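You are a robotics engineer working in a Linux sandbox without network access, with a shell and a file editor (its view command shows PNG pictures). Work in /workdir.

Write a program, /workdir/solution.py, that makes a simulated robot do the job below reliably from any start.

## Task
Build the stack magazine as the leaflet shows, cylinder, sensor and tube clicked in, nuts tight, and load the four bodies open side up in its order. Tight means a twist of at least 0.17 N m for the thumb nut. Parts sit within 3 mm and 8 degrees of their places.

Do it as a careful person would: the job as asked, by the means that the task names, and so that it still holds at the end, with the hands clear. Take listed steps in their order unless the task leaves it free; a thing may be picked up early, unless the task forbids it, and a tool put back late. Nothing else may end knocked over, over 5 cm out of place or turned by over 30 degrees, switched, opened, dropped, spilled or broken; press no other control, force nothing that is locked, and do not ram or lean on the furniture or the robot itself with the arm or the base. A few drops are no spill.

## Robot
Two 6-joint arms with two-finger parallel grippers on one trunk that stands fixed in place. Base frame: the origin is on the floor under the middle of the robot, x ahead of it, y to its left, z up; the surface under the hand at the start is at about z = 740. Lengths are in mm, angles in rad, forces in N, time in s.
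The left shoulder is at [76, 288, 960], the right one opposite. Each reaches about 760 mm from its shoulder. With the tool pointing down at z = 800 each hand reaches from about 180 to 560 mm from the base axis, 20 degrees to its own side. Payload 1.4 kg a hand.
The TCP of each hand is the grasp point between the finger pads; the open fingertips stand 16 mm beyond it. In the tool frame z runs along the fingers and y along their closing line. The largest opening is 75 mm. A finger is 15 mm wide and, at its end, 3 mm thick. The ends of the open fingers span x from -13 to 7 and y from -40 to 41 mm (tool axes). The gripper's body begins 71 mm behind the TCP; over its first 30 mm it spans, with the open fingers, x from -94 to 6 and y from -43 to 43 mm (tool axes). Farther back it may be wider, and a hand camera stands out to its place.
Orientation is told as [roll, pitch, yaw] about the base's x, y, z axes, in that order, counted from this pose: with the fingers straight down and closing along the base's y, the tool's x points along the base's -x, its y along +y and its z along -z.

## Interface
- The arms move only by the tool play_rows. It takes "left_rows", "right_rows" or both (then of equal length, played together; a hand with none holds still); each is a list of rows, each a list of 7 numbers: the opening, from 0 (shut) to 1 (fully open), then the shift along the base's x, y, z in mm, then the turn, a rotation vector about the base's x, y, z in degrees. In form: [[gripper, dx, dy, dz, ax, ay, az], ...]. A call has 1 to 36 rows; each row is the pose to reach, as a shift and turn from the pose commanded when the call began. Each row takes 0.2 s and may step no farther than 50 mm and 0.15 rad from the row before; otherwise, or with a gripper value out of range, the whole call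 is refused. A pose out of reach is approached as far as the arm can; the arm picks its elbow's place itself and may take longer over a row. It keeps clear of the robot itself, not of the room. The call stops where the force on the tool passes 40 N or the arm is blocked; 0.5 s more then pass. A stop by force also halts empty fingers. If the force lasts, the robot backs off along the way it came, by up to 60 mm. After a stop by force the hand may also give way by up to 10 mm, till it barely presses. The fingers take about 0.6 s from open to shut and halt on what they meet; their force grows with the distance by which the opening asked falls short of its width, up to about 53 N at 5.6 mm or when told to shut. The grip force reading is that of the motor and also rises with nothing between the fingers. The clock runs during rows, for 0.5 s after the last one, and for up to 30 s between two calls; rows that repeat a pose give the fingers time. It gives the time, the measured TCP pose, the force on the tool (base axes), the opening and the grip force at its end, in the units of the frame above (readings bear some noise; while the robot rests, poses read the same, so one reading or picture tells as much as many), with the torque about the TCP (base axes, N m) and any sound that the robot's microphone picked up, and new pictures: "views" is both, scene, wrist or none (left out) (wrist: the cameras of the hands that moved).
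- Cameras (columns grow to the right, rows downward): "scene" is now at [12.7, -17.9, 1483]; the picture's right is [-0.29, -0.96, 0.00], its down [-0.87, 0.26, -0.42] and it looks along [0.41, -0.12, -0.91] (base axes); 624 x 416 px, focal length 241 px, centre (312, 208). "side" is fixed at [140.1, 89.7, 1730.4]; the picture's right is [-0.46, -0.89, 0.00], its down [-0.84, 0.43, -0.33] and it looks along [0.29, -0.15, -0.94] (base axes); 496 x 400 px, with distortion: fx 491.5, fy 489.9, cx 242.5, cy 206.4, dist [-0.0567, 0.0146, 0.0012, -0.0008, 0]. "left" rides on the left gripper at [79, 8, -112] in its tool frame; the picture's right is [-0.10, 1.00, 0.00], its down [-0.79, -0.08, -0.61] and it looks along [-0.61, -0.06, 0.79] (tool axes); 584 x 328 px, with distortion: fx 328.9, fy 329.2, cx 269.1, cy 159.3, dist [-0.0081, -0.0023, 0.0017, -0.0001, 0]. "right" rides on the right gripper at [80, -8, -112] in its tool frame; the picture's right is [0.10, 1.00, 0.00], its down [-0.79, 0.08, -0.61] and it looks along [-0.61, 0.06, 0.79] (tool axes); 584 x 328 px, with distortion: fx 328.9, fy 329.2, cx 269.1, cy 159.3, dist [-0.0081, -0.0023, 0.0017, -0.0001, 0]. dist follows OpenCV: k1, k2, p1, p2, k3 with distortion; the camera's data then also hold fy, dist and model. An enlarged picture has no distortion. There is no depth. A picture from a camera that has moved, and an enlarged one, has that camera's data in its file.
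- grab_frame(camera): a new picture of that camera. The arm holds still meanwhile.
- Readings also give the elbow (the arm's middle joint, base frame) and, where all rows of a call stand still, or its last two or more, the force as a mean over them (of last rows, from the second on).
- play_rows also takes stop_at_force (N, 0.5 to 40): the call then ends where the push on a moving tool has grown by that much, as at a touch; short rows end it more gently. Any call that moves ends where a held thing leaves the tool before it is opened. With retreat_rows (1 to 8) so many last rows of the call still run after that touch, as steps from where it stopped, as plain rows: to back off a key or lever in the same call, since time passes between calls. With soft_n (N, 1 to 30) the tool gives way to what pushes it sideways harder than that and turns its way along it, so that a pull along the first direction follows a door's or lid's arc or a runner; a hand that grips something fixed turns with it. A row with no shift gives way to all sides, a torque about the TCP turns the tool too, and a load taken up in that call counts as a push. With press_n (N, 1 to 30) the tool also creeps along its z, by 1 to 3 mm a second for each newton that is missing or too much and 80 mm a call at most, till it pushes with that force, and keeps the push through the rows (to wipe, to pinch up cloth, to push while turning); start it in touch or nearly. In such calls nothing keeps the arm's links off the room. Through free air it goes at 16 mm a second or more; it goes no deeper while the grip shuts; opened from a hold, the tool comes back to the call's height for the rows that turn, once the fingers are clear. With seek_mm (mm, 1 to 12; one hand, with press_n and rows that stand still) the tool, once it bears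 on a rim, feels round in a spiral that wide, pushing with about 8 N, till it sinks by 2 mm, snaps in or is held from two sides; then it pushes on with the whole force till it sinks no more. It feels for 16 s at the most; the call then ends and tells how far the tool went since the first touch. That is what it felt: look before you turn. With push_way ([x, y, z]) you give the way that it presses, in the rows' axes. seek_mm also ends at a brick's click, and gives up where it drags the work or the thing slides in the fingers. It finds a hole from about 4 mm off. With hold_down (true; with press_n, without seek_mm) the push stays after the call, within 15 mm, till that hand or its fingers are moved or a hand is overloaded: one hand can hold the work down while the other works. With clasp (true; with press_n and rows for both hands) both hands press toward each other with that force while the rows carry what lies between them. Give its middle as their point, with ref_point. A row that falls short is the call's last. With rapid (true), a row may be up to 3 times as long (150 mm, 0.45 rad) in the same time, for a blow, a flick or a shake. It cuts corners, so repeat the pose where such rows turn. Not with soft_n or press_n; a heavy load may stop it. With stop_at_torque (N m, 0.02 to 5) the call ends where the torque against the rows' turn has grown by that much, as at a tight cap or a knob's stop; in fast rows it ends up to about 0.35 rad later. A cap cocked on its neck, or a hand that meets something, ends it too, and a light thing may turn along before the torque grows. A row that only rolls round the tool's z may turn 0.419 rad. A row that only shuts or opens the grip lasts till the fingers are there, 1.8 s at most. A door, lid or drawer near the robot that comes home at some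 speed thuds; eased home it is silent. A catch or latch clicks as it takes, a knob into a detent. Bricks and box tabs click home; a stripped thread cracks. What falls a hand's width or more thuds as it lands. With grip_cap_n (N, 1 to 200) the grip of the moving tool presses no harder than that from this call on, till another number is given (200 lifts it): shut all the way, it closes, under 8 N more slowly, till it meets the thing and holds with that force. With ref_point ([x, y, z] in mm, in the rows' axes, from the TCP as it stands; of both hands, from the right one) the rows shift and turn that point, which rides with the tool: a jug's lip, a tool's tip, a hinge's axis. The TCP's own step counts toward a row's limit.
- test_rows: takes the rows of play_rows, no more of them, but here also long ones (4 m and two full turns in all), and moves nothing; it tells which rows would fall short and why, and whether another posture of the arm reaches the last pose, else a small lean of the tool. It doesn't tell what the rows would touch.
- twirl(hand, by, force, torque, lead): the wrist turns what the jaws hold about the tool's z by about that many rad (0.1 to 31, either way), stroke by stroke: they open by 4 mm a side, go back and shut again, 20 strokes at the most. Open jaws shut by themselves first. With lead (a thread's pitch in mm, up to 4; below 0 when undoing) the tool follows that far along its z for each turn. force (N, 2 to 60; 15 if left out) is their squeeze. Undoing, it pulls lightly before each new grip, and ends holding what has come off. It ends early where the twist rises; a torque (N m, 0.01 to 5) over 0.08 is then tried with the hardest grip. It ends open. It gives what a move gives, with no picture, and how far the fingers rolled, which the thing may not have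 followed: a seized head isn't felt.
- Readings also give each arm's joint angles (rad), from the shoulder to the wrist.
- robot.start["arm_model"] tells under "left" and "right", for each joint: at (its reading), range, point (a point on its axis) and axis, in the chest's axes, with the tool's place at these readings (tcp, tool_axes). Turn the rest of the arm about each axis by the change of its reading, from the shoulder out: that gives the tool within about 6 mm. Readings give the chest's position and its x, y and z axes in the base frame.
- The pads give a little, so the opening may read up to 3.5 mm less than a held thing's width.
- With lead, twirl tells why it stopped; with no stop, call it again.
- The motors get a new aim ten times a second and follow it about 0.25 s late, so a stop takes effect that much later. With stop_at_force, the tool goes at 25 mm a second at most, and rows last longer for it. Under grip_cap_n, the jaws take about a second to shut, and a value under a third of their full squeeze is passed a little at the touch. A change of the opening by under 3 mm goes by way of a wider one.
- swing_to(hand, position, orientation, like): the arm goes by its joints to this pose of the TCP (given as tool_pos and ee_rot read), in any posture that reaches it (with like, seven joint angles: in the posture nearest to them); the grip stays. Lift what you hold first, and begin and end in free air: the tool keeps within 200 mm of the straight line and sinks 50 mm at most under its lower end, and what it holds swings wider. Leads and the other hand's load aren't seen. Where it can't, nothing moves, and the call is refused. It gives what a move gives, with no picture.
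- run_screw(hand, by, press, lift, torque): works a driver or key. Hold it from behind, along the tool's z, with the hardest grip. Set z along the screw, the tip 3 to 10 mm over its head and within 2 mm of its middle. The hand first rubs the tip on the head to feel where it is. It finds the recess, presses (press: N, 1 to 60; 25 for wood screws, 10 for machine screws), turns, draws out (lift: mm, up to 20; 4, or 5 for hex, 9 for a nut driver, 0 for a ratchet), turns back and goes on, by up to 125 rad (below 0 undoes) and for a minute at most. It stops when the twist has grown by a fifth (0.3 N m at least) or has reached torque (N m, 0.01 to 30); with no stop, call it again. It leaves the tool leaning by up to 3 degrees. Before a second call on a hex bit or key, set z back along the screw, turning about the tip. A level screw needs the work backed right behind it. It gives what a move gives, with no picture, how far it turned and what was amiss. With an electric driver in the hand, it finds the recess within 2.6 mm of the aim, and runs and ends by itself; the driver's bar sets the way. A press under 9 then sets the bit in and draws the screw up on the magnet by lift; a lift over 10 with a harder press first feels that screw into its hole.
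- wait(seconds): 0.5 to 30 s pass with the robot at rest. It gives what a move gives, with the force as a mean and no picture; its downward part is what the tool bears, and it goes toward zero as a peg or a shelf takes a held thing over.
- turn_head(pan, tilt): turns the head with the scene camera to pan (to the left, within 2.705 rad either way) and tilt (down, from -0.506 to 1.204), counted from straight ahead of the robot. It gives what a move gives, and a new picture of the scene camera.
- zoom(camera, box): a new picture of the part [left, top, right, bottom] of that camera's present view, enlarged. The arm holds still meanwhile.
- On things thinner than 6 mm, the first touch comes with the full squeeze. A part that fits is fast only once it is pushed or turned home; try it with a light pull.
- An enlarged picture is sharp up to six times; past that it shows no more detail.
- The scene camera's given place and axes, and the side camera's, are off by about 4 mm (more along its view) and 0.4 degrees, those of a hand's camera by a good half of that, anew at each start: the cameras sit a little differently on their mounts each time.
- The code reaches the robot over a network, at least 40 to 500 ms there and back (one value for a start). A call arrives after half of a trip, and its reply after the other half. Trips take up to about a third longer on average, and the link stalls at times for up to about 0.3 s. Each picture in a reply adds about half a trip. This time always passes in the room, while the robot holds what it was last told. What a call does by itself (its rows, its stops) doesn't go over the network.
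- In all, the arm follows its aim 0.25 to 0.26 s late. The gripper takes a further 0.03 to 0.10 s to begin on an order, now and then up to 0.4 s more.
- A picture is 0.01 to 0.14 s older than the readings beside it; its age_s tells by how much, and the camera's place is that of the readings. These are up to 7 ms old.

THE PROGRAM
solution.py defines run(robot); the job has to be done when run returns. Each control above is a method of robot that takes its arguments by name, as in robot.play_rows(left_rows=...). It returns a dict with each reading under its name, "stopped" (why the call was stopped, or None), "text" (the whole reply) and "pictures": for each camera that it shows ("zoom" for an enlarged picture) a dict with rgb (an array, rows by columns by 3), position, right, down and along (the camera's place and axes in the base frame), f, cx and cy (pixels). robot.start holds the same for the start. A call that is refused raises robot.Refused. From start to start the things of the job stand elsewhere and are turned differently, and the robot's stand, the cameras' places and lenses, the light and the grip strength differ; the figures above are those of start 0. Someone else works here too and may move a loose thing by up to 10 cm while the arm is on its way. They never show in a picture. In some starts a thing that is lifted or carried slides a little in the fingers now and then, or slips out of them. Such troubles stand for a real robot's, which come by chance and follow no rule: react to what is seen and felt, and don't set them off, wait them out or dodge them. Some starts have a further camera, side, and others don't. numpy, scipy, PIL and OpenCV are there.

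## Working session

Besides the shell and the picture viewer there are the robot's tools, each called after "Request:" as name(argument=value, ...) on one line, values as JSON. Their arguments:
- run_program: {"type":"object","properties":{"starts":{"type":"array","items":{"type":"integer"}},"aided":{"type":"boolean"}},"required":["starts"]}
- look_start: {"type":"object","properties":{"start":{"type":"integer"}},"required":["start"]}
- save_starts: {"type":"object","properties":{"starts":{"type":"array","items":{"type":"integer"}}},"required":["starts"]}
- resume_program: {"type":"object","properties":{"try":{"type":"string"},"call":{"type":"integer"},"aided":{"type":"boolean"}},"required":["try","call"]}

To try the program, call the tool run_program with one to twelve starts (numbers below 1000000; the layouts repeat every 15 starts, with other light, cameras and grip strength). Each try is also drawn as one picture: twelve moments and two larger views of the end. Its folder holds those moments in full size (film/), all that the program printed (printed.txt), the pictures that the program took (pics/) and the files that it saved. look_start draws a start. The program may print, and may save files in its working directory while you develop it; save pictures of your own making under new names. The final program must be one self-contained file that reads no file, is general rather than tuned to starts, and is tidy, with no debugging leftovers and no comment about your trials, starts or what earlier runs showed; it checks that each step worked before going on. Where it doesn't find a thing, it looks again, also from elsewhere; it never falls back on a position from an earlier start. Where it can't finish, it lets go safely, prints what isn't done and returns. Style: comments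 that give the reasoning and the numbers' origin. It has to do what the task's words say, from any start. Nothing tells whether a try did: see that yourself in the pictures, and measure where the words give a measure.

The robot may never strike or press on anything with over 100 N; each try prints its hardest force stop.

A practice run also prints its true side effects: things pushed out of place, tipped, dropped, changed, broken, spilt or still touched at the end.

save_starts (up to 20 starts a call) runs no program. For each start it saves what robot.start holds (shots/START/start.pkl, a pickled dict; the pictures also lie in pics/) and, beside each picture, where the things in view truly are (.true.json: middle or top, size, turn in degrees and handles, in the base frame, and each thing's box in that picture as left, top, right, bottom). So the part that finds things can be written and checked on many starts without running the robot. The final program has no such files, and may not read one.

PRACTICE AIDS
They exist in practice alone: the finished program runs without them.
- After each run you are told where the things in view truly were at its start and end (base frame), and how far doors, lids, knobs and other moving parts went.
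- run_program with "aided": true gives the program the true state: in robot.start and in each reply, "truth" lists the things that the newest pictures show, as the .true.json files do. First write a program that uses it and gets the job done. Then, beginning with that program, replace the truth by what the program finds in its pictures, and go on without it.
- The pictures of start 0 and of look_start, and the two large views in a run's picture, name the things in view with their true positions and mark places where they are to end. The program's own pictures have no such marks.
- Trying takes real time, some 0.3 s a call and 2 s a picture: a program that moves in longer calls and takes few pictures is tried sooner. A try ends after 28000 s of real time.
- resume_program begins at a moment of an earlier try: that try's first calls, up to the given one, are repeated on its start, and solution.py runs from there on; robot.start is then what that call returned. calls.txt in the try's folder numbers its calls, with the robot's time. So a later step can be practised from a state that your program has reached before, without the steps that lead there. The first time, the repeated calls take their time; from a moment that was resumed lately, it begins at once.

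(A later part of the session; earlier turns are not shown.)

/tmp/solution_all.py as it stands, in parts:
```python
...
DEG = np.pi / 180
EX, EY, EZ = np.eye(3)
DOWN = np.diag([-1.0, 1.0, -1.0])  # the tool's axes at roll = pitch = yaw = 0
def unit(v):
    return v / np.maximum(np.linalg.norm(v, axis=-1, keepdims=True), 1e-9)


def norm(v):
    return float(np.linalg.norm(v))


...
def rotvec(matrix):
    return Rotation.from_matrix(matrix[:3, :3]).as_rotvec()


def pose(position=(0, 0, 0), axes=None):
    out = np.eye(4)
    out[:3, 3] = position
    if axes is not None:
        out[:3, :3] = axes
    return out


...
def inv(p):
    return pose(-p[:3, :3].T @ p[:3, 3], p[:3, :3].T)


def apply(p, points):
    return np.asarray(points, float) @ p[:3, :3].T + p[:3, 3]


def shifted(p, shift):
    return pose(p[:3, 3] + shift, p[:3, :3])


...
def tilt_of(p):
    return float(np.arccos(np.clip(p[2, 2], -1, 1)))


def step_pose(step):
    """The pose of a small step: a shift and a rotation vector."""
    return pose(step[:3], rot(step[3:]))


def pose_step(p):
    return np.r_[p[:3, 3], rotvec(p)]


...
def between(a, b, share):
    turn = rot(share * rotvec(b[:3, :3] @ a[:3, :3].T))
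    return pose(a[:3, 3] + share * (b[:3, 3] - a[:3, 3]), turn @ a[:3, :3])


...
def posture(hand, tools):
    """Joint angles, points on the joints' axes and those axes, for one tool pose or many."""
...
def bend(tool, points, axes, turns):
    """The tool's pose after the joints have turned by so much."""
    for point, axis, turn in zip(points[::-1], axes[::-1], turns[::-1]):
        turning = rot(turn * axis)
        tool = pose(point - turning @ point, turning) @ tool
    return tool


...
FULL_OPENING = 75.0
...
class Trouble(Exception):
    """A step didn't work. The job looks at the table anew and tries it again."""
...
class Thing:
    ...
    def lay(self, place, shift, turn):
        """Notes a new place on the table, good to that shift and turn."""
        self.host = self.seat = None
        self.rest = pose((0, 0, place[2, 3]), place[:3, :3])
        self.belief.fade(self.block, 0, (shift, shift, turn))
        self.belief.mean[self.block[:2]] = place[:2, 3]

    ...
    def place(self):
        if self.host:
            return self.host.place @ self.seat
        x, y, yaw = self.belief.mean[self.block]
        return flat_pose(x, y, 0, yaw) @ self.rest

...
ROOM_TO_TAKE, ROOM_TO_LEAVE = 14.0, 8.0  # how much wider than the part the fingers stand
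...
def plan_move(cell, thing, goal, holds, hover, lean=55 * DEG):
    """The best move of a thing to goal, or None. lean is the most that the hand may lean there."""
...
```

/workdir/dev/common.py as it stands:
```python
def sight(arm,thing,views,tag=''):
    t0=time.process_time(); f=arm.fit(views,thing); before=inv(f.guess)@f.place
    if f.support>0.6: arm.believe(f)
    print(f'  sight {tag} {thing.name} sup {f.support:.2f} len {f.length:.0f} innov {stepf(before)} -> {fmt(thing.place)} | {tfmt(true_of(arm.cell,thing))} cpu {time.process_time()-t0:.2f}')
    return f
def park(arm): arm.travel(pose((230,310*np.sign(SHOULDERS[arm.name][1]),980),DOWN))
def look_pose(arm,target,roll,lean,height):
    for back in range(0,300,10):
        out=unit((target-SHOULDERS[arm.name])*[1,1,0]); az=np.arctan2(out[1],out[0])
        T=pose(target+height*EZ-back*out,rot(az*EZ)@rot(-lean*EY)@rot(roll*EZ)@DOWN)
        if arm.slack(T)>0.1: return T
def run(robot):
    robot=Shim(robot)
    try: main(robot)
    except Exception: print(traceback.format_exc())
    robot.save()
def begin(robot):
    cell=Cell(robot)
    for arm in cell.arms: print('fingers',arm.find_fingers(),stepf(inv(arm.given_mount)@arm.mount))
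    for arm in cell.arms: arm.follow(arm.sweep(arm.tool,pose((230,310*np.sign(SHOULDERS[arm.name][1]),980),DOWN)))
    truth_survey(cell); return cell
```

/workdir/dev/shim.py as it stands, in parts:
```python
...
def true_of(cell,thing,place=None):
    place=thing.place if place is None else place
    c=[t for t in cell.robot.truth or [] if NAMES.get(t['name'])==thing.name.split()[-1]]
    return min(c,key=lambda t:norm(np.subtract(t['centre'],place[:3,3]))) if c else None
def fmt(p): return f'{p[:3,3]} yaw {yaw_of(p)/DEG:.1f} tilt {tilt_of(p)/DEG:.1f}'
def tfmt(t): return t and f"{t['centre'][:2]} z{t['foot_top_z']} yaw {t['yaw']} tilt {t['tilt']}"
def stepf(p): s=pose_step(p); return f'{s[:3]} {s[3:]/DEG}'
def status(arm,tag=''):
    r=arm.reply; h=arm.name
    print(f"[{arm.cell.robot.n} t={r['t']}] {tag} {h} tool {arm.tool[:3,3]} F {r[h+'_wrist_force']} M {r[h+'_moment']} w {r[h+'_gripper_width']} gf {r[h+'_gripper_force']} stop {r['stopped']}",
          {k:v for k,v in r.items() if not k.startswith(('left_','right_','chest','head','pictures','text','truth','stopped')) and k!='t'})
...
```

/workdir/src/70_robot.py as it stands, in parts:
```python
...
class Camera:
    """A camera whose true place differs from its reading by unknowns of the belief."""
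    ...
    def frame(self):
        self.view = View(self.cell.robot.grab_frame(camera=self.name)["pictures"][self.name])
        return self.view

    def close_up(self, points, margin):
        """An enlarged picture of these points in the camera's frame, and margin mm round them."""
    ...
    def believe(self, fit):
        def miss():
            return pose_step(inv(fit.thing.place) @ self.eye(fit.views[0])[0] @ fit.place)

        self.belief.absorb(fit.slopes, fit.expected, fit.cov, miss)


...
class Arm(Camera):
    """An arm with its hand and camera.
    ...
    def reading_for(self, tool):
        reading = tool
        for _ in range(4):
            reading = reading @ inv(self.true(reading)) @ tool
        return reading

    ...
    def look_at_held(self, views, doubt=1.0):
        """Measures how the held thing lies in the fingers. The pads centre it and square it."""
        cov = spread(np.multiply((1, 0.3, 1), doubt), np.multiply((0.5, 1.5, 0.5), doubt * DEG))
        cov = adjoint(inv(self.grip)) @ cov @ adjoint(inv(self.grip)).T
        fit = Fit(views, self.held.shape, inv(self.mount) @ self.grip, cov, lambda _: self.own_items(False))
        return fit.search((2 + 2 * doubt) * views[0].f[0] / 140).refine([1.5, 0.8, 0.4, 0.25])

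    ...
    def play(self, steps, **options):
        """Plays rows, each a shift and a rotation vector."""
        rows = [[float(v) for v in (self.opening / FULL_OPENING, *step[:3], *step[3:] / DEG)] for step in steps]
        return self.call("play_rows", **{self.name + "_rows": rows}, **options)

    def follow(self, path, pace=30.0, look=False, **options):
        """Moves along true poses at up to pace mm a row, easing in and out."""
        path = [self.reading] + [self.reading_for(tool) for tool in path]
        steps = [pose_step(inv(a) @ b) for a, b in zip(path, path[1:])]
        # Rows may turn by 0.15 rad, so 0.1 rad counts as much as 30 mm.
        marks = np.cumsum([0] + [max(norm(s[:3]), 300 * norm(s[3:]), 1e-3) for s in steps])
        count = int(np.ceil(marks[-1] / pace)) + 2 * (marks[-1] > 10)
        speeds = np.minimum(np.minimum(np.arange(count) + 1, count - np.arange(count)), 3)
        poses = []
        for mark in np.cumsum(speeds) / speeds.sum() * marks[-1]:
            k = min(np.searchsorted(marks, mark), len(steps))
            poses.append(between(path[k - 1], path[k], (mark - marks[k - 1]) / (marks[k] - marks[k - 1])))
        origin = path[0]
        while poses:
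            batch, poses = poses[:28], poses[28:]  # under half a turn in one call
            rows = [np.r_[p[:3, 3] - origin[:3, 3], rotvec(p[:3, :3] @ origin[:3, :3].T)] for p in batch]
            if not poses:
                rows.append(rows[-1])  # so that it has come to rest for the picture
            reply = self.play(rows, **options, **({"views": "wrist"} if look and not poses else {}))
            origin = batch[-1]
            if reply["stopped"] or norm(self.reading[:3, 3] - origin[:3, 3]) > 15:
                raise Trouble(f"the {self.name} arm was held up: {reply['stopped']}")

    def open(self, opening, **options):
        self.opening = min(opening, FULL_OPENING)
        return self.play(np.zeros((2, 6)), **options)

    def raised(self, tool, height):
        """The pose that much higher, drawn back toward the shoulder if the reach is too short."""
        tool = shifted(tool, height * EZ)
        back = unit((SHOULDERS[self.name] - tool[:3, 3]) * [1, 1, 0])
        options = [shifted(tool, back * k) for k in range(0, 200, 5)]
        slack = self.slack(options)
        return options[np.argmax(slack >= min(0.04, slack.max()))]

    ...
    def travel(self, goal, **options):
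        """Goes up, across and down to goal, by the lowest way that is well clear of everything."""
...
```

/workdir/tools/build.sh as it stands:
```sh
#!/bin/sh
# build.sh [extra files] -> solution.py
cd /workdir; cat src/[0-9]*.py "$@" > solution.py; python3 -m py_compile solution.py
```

```bash
cd /workdir
python3 - <<'E'
s=open('/workdir/src/70_robot.py').read()
s=s.replace('''    def open(self, opening, **options):''','''    def settle(self, tool, height=8.0):
        """Comes down on a pose from that height, and takes a picture.

        A joint that reverses jumps by up to 2 mm at the tool. Ever slower, and with every joint
        turning the same way each time, the arm ends within about 0.3 mm of its last miss.
        """
        goal = self.reading_for(tool)
        top = self.reading_for(shifted(tool, height * EZ))
        angles, points, axes = posture(self.name, top)
        way = np.where(posture(self.name, goal)[0] > angles, -1, 1)
        top = bend(top, points, axes, way * np.array([0.3, 0, 0, 0, 0.5, 0.5]) * DEG)
        poses = [between(goal, top, share) for share in (1, 1, 0.7, 0.5, 0.35, 0.25, 0.15, 0.1, 0.05, 0)]
        self.play_poses([between(self.reading, top, 0.5)] + poses, self.reading, views="wrist")

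    def press(self, force, seconds, **options):
        """Pushes straight down; tells whether anything clicked."""
        tool = self.tool
        way = unit((self.reading_for(shifted(tool, -5 * EZ)) - self.reading)[:3, 3])
        reply = self.play(np.zeros((round(seconds / 0.2), 6)), press_n=force, push_way=way.tolist(), **options)
        return "click" in reply["text"]

    def open(self, opening, **options):''')
s=s.replace('''            rows = [np.r_[p[:3, 3] - origin[:3, 3], rotvec(p[:3, :3] @ origin[:3, :3].T)] for p in batch]
            if not poses:
                rows.append(rows[-1])  # so that it has come to rest for the picture
            reply = self.play(rows, **options, **({"views": "wrist"} if look and not poses else {}))
            origin = batch[-1]
            if reply["stopped"] or norm(self.reading[:3, 3] - origin[:3, 3]) > 15:
                raise Trouble(f"the {self.name} arm was held up: {reply['stopped']}")
''','''            if poses or not look:
                self.play_poses(batch, origin, **options)
            else:  # one more row lets it come to rest for the picture
                self.play_poses(batch + batch[-1:], origin, views="wrist", **options)
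            origin = batch[-1]
''')
s=s.replace('''    def follow(self, path''','''    def play_poses(self, readings, origin, **options):
        """Goes from the reading origin through the others."""
        reply = self.play([np.r_[p[:3, 3] - origin[:3, 3], rotvec(p @ inv(origin))] for p in readings], **options)
        if reply["stopped"] or norm((self.reading - readings[-1])[:3, 3]) > 20:
            raise Trouble(f"the {self.name} arm was held up ({reply['stopped'] or 'short of its goal'})")

    def follow(self, path''')
open('/workdir/src/70_robot.py','w').write(s)
E
cat > src/85_hands.py <<'E'


# ---------------------------------------------------------------------------
# Handling: take a thing, put it down, fit it in.
# ---------------------------------------------------------------------------

def gap(a, b):
    """The shift (mm) and the turn (rad) between two poses."""
    step = pose_step(inv(a) @ b)
    return norm(step[:3]), norm(step[3:])


def sight(arm, thing):
    """Measures a thing in the hand's newest picture; a second try allows that it was nudged."""
    for _ in range(2):
        fit = arm.fit([arm.view], thing)
        if fit.support > 0.6:
            arm.believe(fit)
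            return
        thing.doubt(6, 5 * DEG)
    raise Trouble(f"the {thing.name} isn't where it was expected")


def take(arm, thing, hold, width):
    """Closes the fingers on a thing, with the tool at hold in the thing's frame."""
    planned = thing.place
    top = apply(planned, thing.shape.corners)[:, 2].max()
    arm.opening = min(width + ROOM_TO_TAKE, FULL_OPENING)
    arm.travel(arm.raised(planned @ hold, max(top - (planned @ hold)[2, 3] + 28, 30)), look=True)
    sight(arm, thing)
    arm.follow([shifted(thing.place @ hold, 25 * EZ), thing.place @ hold], pace=12, look=True)
    for attempt in range(4):
        sight(arm, thing)
        miss = pose_step(inv(arm.tool) @ thing.place @ hold)
        if norm(miss[:3] / (1.5, 2, 1.2)) < 1 + attempt / 3 and norm(miss[3:]) < 2.5 * DEG:
            break
        arm.settle(thing.place @ hold)
    else:
        raise Trouble(f"the fingers don't get round the {thing.name}")
    arm.open(0)
    if not width - 4.5 < arm.width < width + 2:
        arm.open(width + ROOM_TO_TAKE)
        raise Trouble(f"the fingers didn't close squarely on the {thing.name}")
    # Closing centres the thing between the pads and squares it with them.
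    arm.held, arm.grip = thing, step_pose(miss * [1, 0, 1, 0, 1, 0]) @ inv(hold)


def check_grip(arm):
    """Measures the held thing in a close picture; a second try allows that it has slid."""
    points = apply(inv(arm.mount) @ arm.grip, arm.held.shape.corners)
    views = [arm.close_up(points, 8)]
    for doubt in (1, 5):
        fit = arm.look_at_held(views, doubt)
        if fit.support > 0.6:
            arm.grip = arm.mount @ fit.place
            return
    raise Trouble(f"the {arm.held.name} doesn't lie in the fingers as it should")


def leave(arm, height):
    """Lets go, rises by height and takes a picture."""
    arm.open(arm.width + 1 + ROOM_TO_LEAVE)
    arm.held = None
    arm.follow([arm.raised(arm.tool, height)], pace=15, look=True)


def put(arm, goal):
    """Sets the held thing down on the table."""
    thing = arm.held
    arm.travel(arm.raised(goal @ inv(arm.grip), 20), look=True)
    check_grip(arm)
    tool = goal @ inv(arm.grip)
    arm.follow([shifted(tool, 12 * EZ), shifted(tool, -0.7 * EZ)], pace=5)
    thing.lay(shifted(goal, ((arm.tool @ arm.grip) - goal)[:3, 3] * [1, 1, 0]), 1.5, 2 * DEG)
    leave(arm, 30)
    sight(arm, thing)


def offset(place, goal, points):
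    """How far the worst of these points of a thing at place lies beside its goal."""
    return np.linalg.norm((apply(place, points) - apply(goal, points))[:, :2], axis=1).max()


def line_up(arm, base, seat, points, play):
    """Brings the held thing to seat, in the base's frame, till its points are within play."""
    for attempt in range(6):
        arm.settle(base.place @ seat @ inv(arm.grip))
        sight(arm, base)
        if offset(arm.tool @ arm.grip, base.place @ seat, points) < play * (1 + attempt / 5):
            return
E
cat > dev/e3.py <<'E'
_fit=Camera.fit
def fit(self,views,thing,*a,**k):
    t0=time.process_time(); f=_fit(self,views,thing,*a,**k)
    print(f'    [{self.cell.robot.n}] fit {self.name} {thing.name} sup {f.support:.2f} len {f.length:.0f} innov {stepf(inv(f.guess)@f.place)} was {fmt(thing.place)} | {tfmt(true_of(self.cell,thing))} cpu {time.process_time()-t0:.2f}')
    return f
Camera.fit=fit
_lah=Arm.look_at_held
def lah(self,views,doubt=1.0):
    f=_lah(self,views,doubt); print(f'    [{self.cell.robot.n}] held {self.held.name} doubt {doubt} sup {f.support:.2f} len {f.length:.0f} tool-frame change {stepf(self.mount@f.place@inv(self.grip))} sd {np.sqrt(np.diag(f.cov))[:3]}'); return f
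Arm.look_at_held=lah
def named(cell,n): return [t for t in cell.things if t.name==n and not t.host][0]
def calibrate(cell):
    base=cell.things[0]
    for arm in cell.arms:
        for roll,lean,h in ((0,.3,150),(1.2,.2,130),(-1.2,.2,130)):
            arm.travel(look_pose(arm,base.place[:3,3],roll,lean,h),look=True); sight(arm,base)
        park(arm)
def rel(cell,thing):
    b=true_of(cell,cell.things[0]); t=true_of(cell,thing,cell.held_place if 0 else None)
    return tfmt(t)
def insert(cell,name,seat,depth,points,force,lean=20,play=0.5):
    base=cell.things[0]; thing=named(cell,name)
    mv=plan_move(cell,thing,base.place@seat,[h for h in thing.kind.holds if h[3]<1],depth+15,lean*DEG)
    print('=====',name,mv and (mv.arm.name,mv.width,mv.cost,tilt_of(mv.hold@pose(axes=DOWN))/DEG,stepf(mv.hold)))
    arm=mv.arm; seat=inv(base.place)@mv.goal
    for a in cell.arms:
        if a is not arm and abs(a.tool[1,3])<300 or a is not arm and a.tool[0,3]>260: park(a)
    take(arm,thing,mv.hold,mv.width); status(arm,'took')
    arm.travel(shifted(base.place@seat,(depth+12)*EZ)@inv(arm.grip),look=True); check_grip(arm); sight(arm,base)
    line_up(arm,base,shifted(seat,(depth+2.5)*EZ),points,play)
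    now=lambda:stepf(inv(base.place@seat)@arm.tool@arm.grip)
    print('lined',now())
    z=arm.tool
    arm.follow([shifted(z,-6*EZ)],pace=1.5); print('down',now()); status(arm)
    if name.endswith('body'): 
        arm.follow([shifted(z,-(depth+2.5)*EZ)],pace=3); print('down',now()); status(arm)
    else:
        arm.press(6,2.4); print('press6',now()); status(arm)
        if (inv(base.place@seat)@arm.tool@arm.grip)[2,3]>depth-2:
            arm.press(10,1,seek_mm=3); print('seek',now()); status(arm); print(arm.reply['text'][:600])
        for f in force:
            c=arm.press(f,1.6); print('press',f,c,now()); status(arm)
        arm.frame(); sight(arm,base); check_grip(arm); print('seen',now())
    return arm,thing,seat
def done(cell,arm,thing,seat):
    base=cell.things[0]; thing.host,thing.seat=base,seat; base.doubt(1,.5*DEG)
    leave(arm,45); sight(arm,base); f=arm.fit([arm.view],thing)
    print('TRUE',tfmt(true_of(cell,thing)),'believed',fmt(thing.place),'base',tfmt(true_of(cell,base)))
def main(robot):
    cell=begin(robot); calibrate(cell)
    done(cell,*insert(cell,'pusher',pose((3.5,0,12.5)),25,[(27,0,0),(-27,0,0)],[]))
    done(cell,*insert(cell,'cylinder',pose((64.4,0,18.45)),6.5,[(47,0,0),(-42,0,0)],[10,15,22]))
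    done(cell,*insert(cell,'sensor',pose((-98.1,46,8.2)),7.5,[(12,0,0),(-12,0,0)],[10,15,22],30))
    done(cell,*insert(cell,'bridge',pose((-45,0,38)),25,[(0,58,0),(0,-58,0)],[10],30))
    for a in cell.arms: park(a)
E
python3 - <<'E'
s=open('/workdir/dev/common.py').read()
s=s[s.index('def park'):]
open('/workdir/dev/common.py','w').write(s)
E
tools/build.sh dev/shim.py dev/common.py dev/e3.py
```

```text
(no output)
```

Request:
run_program(starts=[14], aided=true)

```text
start 14: the program ran to its end; ended at 113 s after 41 calls; force stops 0; side effects: mg cylinder is still touched; picture: runs/012_start14/film.png
truly, at the start (base frame, mm): magazine base middle [468.0, 61.0, 771.0], turned 96.0 degrees; pusher block middle [364.0, 253.0, 751.0], turned -7.0 degrees; tube bridge middle [312.0, 88.0, 747.0], turned -26.0 degrees; wide-bore cylinder body middle [462.0, -210.0, 752.0], turned 32.0 degrees; wide-bore cylinder body middle [306.0, -192.0, 752.0], turned -154.0 degrees; wide-bore cylinder body middle [384.0, -217.0, 752.0], turned 58.0 degrees; wide-bore cylinder body middle [333.0, -364.0, 752.0], turned 59.0 degrees; feed cylinder middle [476.0, 217.0, 756.0], turned 1.0 degrees; light sensor middle [335.0, -75.0, 761.0], turned -115.0 degrees; thumb nut middle [302.0, -22.0, 746.0], turned -25.0 degrees; thumb nut middle [298.0, -280.0, 746.0], turned -85.0 degrees; stack tube middle [506.0, -120.0, 782.0], turned 54.0 degrees
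truly, at the end (base frame, mm): magazine base middle [468.0, 61.0, 771.0], turned 96.0 degrees; pusher block middle [469.0, 64.0, 763.0], turned 96.0 degrees; tube bridge middle [312.0, 88.0, 747.0], turned -26.0 degrees; wide-bore cylinder body middle [462.0, -210.0, 752.0], turned 32.0 degrees; wide-bore cylinder body middle [306.0, -192.0, 752.0], turned -154.0 degrees; wide-bore cylinder body middle [384.0, -217.0, 752.0], turned 58.0 degrees; wide-bore cylinder body middle [333.0, -364.0, 752.0], turned 59.0 degrees; feed cylinder middle [462.0, 125.0, 774.0], turned 96.0 degrees; light sensor middle [335.0, -75.0, 761.0], turned -115.0 degrees; thumb nut middle [302.0, -22.0, 746.0], turned -25.0 degrees; thumb nut middle [298.0, -280.0, 746.0], turned -85.0 degrees; stack tube middle [506.0, -120.0, 782.0], turned 54.0 degrees; magazine leaflet middle [709.0, 77.0, 873.0], turned -102.0 degrees
tilt 0.0 | [468.0, 61.0] z[740.0, 803.0] yaw 96.0 tilt 0 cpu 0.08
    [35] fit left base sup 0.93 len 156 innov [ 0.1  -0.27 -0.03] [-0.05 -0.01 -0.06] was [469.25  61.24 740.  ] yaw 96.1 tilt 0.0 | [468.0, 61.0] z[740.0, 803.0] yaw 96.0 tilt 0 cpu 0.08
lined [ 0.11 -0.18  9.37] [-0.16 -0.11  0.22]
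down [-0.75 -0.53  2.73] [-0.16 -0.14  0.19]
[36 t=103.3]  left tool [458.7  164.15 786.33] F [-0.8, 0.8, -0.5] M [0.06, -0.01, 0.05] w 21.1 gf 58.9 stop None {"left joints allow a turn about the tool's z of": [4.014, 0.0]}
press6 [-0.92  0.42 -1.5 ] [ 0.07 -0.03  0.13]
[37 t=106.3]  left tool [457.92 163.94 782.01] F [-0.6, 0.5, 9.0] M [0.28, -0.03, 0.01] w 21.1 gf 58.7 stop None {"left joints allow a turn about the tool's z of": [4.014, 0.0], 'heard': 'snap'}
press 10 False [-1.01  0.59 -1.81] [ 0.13 -0.03  0.07]
[38 t=108.5]  left tool [457.82 163.84 781.71] F [-2.9, 1.0, 10.6] M [0.3, -0.2, 0.05] w 21.1 gf 59.1 stop None {"left joints allow a turn about the tool's z of": [4.014, 0.0]}
press 15 False [-1.14  1.25 -2.42] [ 0.25 -0.03  0.06]
[39 t=110.7]  left tool [457.23 163.65 781.09] F [-2.2, 1.9, 16.7] M [0.48, 0.07, 0.0] w 21.1 gf 58.6 stop None {"left joints allow a turn about the tool's z of": [4.014, 0.0]}
press 22 False [-0.96  1.35 -3.1 ] [0.36 0.03 0.12]
[40 t=112.9]  left tool [457.13 163.84 780.38] F [-1.6, 3.0, 21.9] M [0.47, -0.02, 0.06] w 21.1 gf 58.9 stop None {"left joints allow a turn about the tool's z of": [4.014, 0.0]}
    [41] fit left base sup 0.38 len 68 innov [ 0.01  0.52 -0.11] [-0.03  0.01  0.02] was [469.28  61.26 740.  ] yaw 96.1 tilt 0.0 | [468.0, 61.0] z[740.0, 803.0] yaw 96.0 tilt 0 cpu 0.09
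    [41] fit left base sup 0.56 len 95 innov [-2.    2.44 -0.16] [ 0.02  0.01 -0.07] was [469.28  61.26 740.  ] yaw 96.1 tilt 0.0 | [468.0, 61.0] z[740.0, 803.0] yaw 96.0 tilt 0 cpu 0.21
Traceback (most recent call last):
  File "solution.py", line 1330, in run
    try: main(robot)
         ~~~~^^^^^^^
  File "solution.py", line 1389, in main
    done(cell,*insert(cell,'cylinder',pose((64.4,0,18.45)),6.5,[(47,0,0),(-42,0,0)],[10,15,22]))
               ~~~~~~^^^^^^^^^^^^^^^^^^^^^^^^^^^^^^^^^^^^^^^^^^^^^^^^^^^^^^^^^^^^^^^^^^^^^^^^^^
  File "solution.py", line 1380, in insert
    arm.frame(); sight(arm,base); check_grip(arm); print('seen',now())
                 ~~~~~^^^^^^^^^^
  File "solution.py", line 1208, in sight
    raise Trouble(f"the {thing.name} isn't where it was expected")
<run_path>.Trouble: the base isn't where it was expected
```

```bash
cd /workdir; cat runs/012*/printed.txt | cut -c1-260
```

```text
fingers True [1.45 2.86 0.31] [-0.1   0.03 -0.06]
fingers True [-0.37 -1.44 -5.55] [-0.01  0.02 -0.03]
['base', 'pusher', 'bridge', 'purple body', 'yellow body', 'teal body', 'purple body', 'cylinder', 'sensor', 'nut', 'nut', 'tube']
    [5] fit left base sup 0.90 len 407 innov [-4.09  6.41 -0.99] [ 2.2   1.36 -0.06] was [468.  61. 740.] yaw 96.0 tilt 0.0 | [468.0, 61.0] z[740.0, 803.0] yaw 96.0 tilt 0 cpu 0.27
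    [6] fit left base sup 0.95 len 711 innov [ 1.87 -1.22 -0.27] [-0.03  0.21  0.08] was [468.42  60.99 740.  ] yaw 95.6 tilt 0.0 | [468.0, 61.0] z[740.0, 803.0] yaw 96.0 tilt 0 cpu 0.26
    [7] fit left base sup 0.94 len 412 innov [-1.52  0.08  0.32] [-0.06  0.01 -0.05] was [468.14  61.25 740.  ] yaw 94.6 tilt 0.0 | [468.0, 61.0] z[740.0, 803.0] yaw 96.0 tilt 0 cpu 0.20
    [9] fit right base sup 0.97 len 504 innov [-14.12  11.1   -7.09] [ 4.65  0.2  -1.88] was [467.93  61.32 740.  ] yaw 95.1 tilt 0.0 | [468.0, 61.0] z[740.0, 803.0] yaw 96.0 tilt 0 cpu 0.35
    [10] fit right base sup 0.94 len 475 innov [-0.8   0.05  1.15] [-0.12  0.25  0.17] was [468.74  61.61 740.  ] yaw 95.2 tilt 0.0 | [468.0, 61.0] z[740.0, 803.0] yaw 96.0 tilt 0 cpu 0.22
    [11] fit right base sup 0.94 len 921 innov [-0.33 -2.06  0.06] [0.05 0.07 0.17] was [468.96  61.69 740.  ] yaw 95.4 tilt 0.0 | [468.0, 61.0] z[740.0, 803.0] yaw 96.0 tilt 0 cpu 0.28
===== pusher ('left', np.int64(33), np.float64(0.2617562188359237), 0.0, '[-10.4   1.   30.5] [127.28 127.28   0.  ]')
    [13] fit left pusher sup 0.71 len 138 innov [-2.79 -0.19 -2.03] [ 0.01  0.27 -0.06] was [364. 253. 740.] yaw -7.0 tilt 0.0 | [364.0, 253.0] z[740.0, 762.0] yaw -7.0 tilt 0 cpu 0.09
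    [14] fit left pusher sup 0.59 len 98 innov [ 0.33  0.08 -0.21] [-0.04 -0.04  0.11] was [363.68 252.97 740.  ] yaw -7.1 tilt 0.0 | [364.0, 253.0] z[740.0, 762.0] yaw -7.0 tilt 0 cpu 0.04
    [14] fit left pusher sup 0.60 len 102 innov [ 0.38  0.11 -0.19] [-0.02 -0.01  0.34] was [363.68 252.97 740.  ] yaw -7.1 tilt 0.0 | [364.0, 253.0] z[740.0, 762.0] yaw -7.0 tilt 0 cpu 0.08
[15 t=53.7] took left tool [353.71 256.   771.06] F [0.4, -0.2, 1.4] M [-0.07, 0.03, -0.02] w 32.1 gf 58.6 stop None {"left joints allow a turn about the tool's z of": [0.524, -3.665]}
    [17] held pusher doubt 1 sup 0.75 len 121 tool-frame change [ 0.29  0.11 -0.56] [-0.19 -0.15 -0.15] sd [0.13 0.2  0.42]
    [17] fit left base sup 0.81 len 928 innov [-0.4   1.07  0.56] [ 0.15 -0.1  -0.28] was [469.9   61.52 740.  ] yaw 96.0 tilt 0.0 | [468.0, 61.0] z[740.0, 803.0] yaw 96.0 tilt 0 cpu 0.30
    [18] fit left base sup 0.80 len 934 innov [ 1.44 -0.75  0.01] [ 0.1  -0.07  0.17] was [470.21  61.1  740.  ] yaw 95.9 tilt 0.0 | [468.0, 61.0] z[740.0, 803.0] yaw 96.0 tilt 0 cpu 0.24
    [19] fit left base sup 0.91 len 1067 innov [ 0.   -0.18 -0.01] [0.02 0.05 0.11] was [470.2   61.16 740.  ] yaw 95.8 tilt 0.0 | [468.0, 61.0] z[740.0, 803.0] yaw 96.0 tilt 0 cpu 0.24
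    [20] fit left base sup 0.86 len 1006 innov [ 0.49 -0.28 -0.27] [ 0.03 -0.02  0.12] was [470.15  61.15 740.  ] yaw 95.9 tilt 0.0 | [468.0, 61.0] z[740.0, 803.0] yaw 96.0 tilt 0 cpu 0.22
    [21] fit left base sup 0.86 len 1008 innov [-0.01 -0.06 -0.1 ] [0.03 0.03 0.07] was [470.14  61.19 740.  ] yaw 95.9 tilt 0.0 | [468.0, 61.0] z[740.0, 803.0] yaw 96.0 tilt 0 cpu 0.23
    [22] fit left base sup 0.90 len 1056 innov [-0.33 -0.13  0.23] [0.01 0.05 0.02] was [470.12  61.17 740.  ] yaw 95.9 tilt 0.0 | [468.0, 61.0] z[740.0, 803.0] yaw 96.0 tilt 0 cpu 0.23
lined [ 0.48  0.32 26.2 ] [-0.16 -0.05  0.05]
down [ 0.65  0.08 22.8 ] [-0.4   0.17  0.06]
[23 t=76.9]  left tool [469.31  54.68 805.94] F [-1.9, 1.1, 1.1] M [0.02, 0.03, -0.03] w 32.1 gf 59.1 stop None {"left joints allow a turn about the tool's z of": [2.618, -1.396]}
press6 [ 0.86 -0.44 -1.03] [-0.28  0.04  0.17]
[24 t=79.9]  left tool [469.9   54.89 782.1 ] F [5.2, -2.2, 6.1] M [0.28, -0.16, -0.01] w 32.1 gf 58.9 stop None {"left joints allow a turn about the tool's z of": [2.618, -1.396]}
    [25] fit left base sup 0.99 len 1194 innov [ 0.5   0.3  -0.92] [ 0.11 -0.04  0.1 ] was [470.24  61.09 740.  ] yaw 95.9 tilt 0.0 | [468.0, 61.0] z[740.0, 803.0] yaw 96.0 tilt 0 cpu 0.22
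    [26] held pusher doubt 1 sup 0.60 len 97 tool-frame change [ 0.32 -0.12 -0.04] [ 0.   -0.03  0.25] sd [0.12 0.33 0.37]
seen [ 0.29 -0.45 -0.17] [-0.38  0.08 -0.13]
    [28] fit left base sup 0.81 len 998 innov [-0.12 -0.11  0.98] [-0.03  0.04 -0.08] was [469.71  61.41 740.  ] yaw 96.0 tilt 0.0 | [468.0, 61.0] z[740.0, 803.0] yaw 96.0 tilt 0 cpu 0.32
    [28] fit left pusher sup 0.45 len 47 innov [-0.02 -0.16  0.07] [ 0.02 -0.    0.01] was [469.14  65.01 752.5 ] yaw 96.0 tilt 0.0 | [469.0, 63.0] z[752.0, 774.0] yaw 96.0 tilt 0 cpu 0.05
TRUE [469.0, 63.0] z[752.0, 774.0] yaw 96.0 tilt 0 believed [469.14  65.01 752.5 ] yaw 96.0 tilt 0.0 base [468.0, 61.0] z[740.0, 803.0] yaw 96.0 tilt 0
===== cylinder ('left', np.int64(22), np.float64(0.40470487826924584), 0.0, '[39.4  0.  24.5] [  0. 180.   0.]')
    [29] fit left cylinder sup 0.62 len 44 innov [-0.36  0.03 -0.08] [ 0.01  0.   -0.32] was [476. 217. 740.] yaw 1.0 tilt 0.0 | [476.0, 217.0] z[740.0, 772.0] yaw 1.0 tilt 0 cpu 0.14
    [30] fit left cylinder sup 0.83 len 72 innov [ 0.09 -0.07 -0.11] [ 0.02  0.02 -0.08] was [475.77 217.01 740.  ] yaw 0.7 tilt 0.0 | [476.0, 217.0] z[740.0, 772.0] yaw 1.0 tilt 0 cpu 0.08
[31 t=90.3] took left tool [515.7  217.86 765.42] F [-0.8, 0.4, 0.7] M [0.03, 0.02, -0.05] w 21.1 gf 59.1 stop None {"left joints allow a turn about the tool's z of": [2.269, -1.92]}
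    [33] held cylinder doubt 1 sup 0.90 len 86 tool-frame change [ 0.11 -0.   -0.14] [-0.11  0.65 -0.02] sd [0.65 0.19 0.92]
    [33] fit left base sup 0.96 len 171 innov [-0.64  1.74 -0.38] [ 0.02  0.03 -0.1 ] was [469.63  61.53 740.  ] yaw 96.0 tilt 0.0 | [468.0, 61.0] z[740.0, 803.0] yaw 96.0 tilt 0 cpu 0.15
    [34] fit left base sup 0.95 len 128 innov [ 0.08 -0.49  0.02] [-0.08 -0.01 -0.06] was [469.13  61.26 740.  ] yaw 96.1 tilt 0.0 | [468.0, 61.0] z[740.0, 803.0] yaw 96.0 tilt 0 cpu 0.08
    [35] fit left base sup 0.93 len 156 innov [ 0.1  -0.27 -0.03] [-0.05 -0.01 -0.06] was [469.25  61.24 740.  ] yaw 96.1 tilt 0.0 | [468.0, 61.0] z[740.0, 803.0] yaw 96.0 tilt 0 cpu 0.08
lined [ 0.11 -0.18  9.37] [-0.16 -0.11  0.22]
down [-0.75 -0.53  2.73] [-0.16 -0.14  0.19]
[36 t=103.3]  left tool [458.7  164.15 786.33] F [-0.8, 0.8, -0.5] M [0.06, -0.01, 0.05] w 21.1 gf 58.9 stop None {"left joints allow a turn about the tool's z of": [4.014, 0.0]}
press6 [-0.92  0.42 -1.5 ] [ 0.07 -0.03  0.13]
[37 t=106.3]  left tool [457.92 163.94 782.01] F [-0.6, 0.5, 9.0] M [0.28, -0.03, 0.01] w 21.1 gf 58.7 stop None {"left joints allow a turn about the tool's z of": [4.014, 0.0], 'heard': 'snap'}
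press 10 False [-1.01  0.59 -1.81] [ 0.13 -0.03  0.07]
[38 t=108.5]  left tool [457.82 163.84 781.71] F [-2.9, 1.0, 10.6] M [0.3, -0.2, 0.05] w 21.1 gf 59.1 stop None {"left joints allow a turn about the tool's z of": [4.014, 0.0]}
press 15 False [-1.14  1.25 -2.42] [ 0.25 -0.03  0.06]
[39 t=110.7]  left tool [457.23 163.65 781.09] F [-2.2, 1.9, 16.7] M [0.48, 0.07, 0.0] w 21.1 gf 58.6 stop None {"left joints allow a turn about the tool's z of": [4.014, 0.0]}
press 22 False [-0.96  1.35 -3.1 ] [0.36 0.03 0.12]
[40 t=112.9]  left tool [457.13 163.84 780.38] F [-1.6, 3.0, 21.9] M [0.47, -0.02, 0.06] w 21.1 gf 58.9 stop None {"left joints allow a turn about the tool's z of": [4.014, 0.0]}
    [41] fit left base sup 0.38 len 68 innov [ 0.01  0.52 -0.11] [-0.03  0.01  0.02] was [469.28  61.26 740.  ] yaw 96.1 tilt 0.0 | [468.0, 61.0] z[740.0, 803.0] yaw 96.0 tilt 0 cpu 0.09
    [41] fit left base sup 0.56 len 95 innov [-2.    2.44 -0.16] [ 0.02  0.01 -0.07] was [469.28  61.26 740.  ] yaw 96.1 tilt 0.0 | [468.0, 61.0] z[740.0, 803.0] yaw 96.0 tilt 0 cpu 0.21
Traceback (most recent call last):
  File "solution.py", line 1330, in run
    try: main(robot)
         ~~~~^^^^^^^
  File "solution.py", line 1389, in main
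    done(cell,*insert(cell,'cylinder',pose((64.4,0,18.45)),6.5,[(47,0,0),(-42,0,0)],[10,15,22]))
               ~~~~~~^^^^^^^^^^^^^^^^^^^^^^^^^^^^^^^^^^^^^^^^^^^^^^^^^^^^^^^^^^^^^^^^^^^^^^^^^^
  File "solution.py", line 1380, in insert
    arm.frame(); sight(arm,base); check_grip(arm); print('seen',now())
                 ~~~~~^^^^^^^^^^
  File "solution.py", line 1208, in sight
    raise Trouble(f"the {thing.name} isn't where it was expected")
<run_path>.Trouble: the base isn't where it was expected
```

```bash
cd /workdir && ls -la . src dev tools && wc -l src/* dev/* tools/*
```

```text
.:
total 116
drwxr-xr-x 10 agent agent  4096 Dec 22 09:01 .
drwxr-xr-x 22 root  root   4096 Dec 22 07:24 ..
drwxr-xr-x  2 agent agent  4096 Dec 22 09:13 __pycache__
drwxr-xr-x  2 agent agent  4096 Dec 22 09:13 dev
drwxr-xr-x  2 agent agent  4096 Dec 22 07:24 pics
drwxr-xr-x 15 agent agent  4096 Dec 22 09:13 runs
drwxr-xr-x 17 agent agent  4096 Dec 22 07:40 shots
-rw-r--r--  1 agent agent 66099 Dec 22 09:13 solution.py
drwxr-xr-x  2 agent agent  4096 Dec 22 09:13 src
drwxr-xr-x  3 agent agent  4096 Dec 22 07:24 start0
drwxr-xr-x  2 agent agent  4096 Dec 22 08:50 tools

dev:
total 28
drwxr-xr-x  2 agent agent 4096 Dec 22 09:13 .
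drwxr-xr-x 10 agent agent 4096 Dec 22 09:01 ..
-rw-r--r--  1 agent agent  787 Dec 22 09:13 common.py
-rw-r--r--  1 agent agent 2091 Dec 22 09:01 e1.py
-rw-r--r--  1 agent agent 1586 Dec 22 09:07 e2.py
-rw-r--r--  1 agent agent 3348 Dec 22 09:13 e3.py
-rw-r--r--  1 agent agent 2682 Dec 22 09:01 shim.py

src:
total 92
drwxr-xr-x  2 agent agent  4096 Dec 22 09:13 .
drwxr-xr-x 10 agent agent  4096 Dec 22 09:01 ..
-rw-r--r--  1 agent agent  2414 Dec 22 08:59 10_geometry.py
-rw-r--r--  1 agent agent  8258 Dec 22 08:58 20_shapes.py
-rw-r--r--  1 agent agent  5422 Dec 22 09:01 30_parts.py
-rw-r--r--  1 agent agent 11649 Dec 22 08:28 40_vision.py
-rw-r--r--  1 agent agent  4765 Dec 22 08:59 50_arm.py
-rw-r--r--  1 agent agent  4713 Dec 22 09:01 60_world.py
-rw-r--r--  1 agent agent 13646 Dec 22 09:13 70_robot.py
-rw-r--r--  1 agent agent  1143 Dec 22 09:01 75_cell.py
-rw-r--r--  1 agent agent  3707 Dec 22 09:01 80_plan.py
-rw-r--r--  1 agent agent  3565 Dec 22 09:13 85_hands.py
-rw-r--r--  1 agent agent  1886 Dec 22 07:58 exp_base.py

tools:
total 28
drwxr-xr-x  2 agent agent 4096 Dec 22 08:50 .
drwxr-xr-x 10 agent agent 4096 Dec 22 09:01 ..
-rwxr-xr-x  1 agent agent  135 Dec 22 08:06 build.sh
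-rw-r--r--  1 agent agent 1707 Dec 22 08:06 lib.py
-rw-r--r--  1 agent agent  594 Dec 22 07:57 mont.py
-rw-r--r--  1 agent agent 7912 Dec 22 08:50 params.py
   99 src/10_geometry.py
  169 src/20_shapes.py
  140 src/30_parts.py
  212 src/40_vision.py
   90 src/50_arm.py
  110 src/60_world.py
  269 src/70_robot.py
   26 src/75_cell.py
   72 src/80_plan.py
   90 src/85_hands.py
   39 src/exp_base.py
   16 dev/common.py
   32 dev/e1.py
   27 dev/e2.py
   55 dev/e3.py
   44 dev/shim.py
    3 tools/build.sh
   31 tools/lib.py
   13 tools/mont.py
  126 tools/params.py
 1663 total
```

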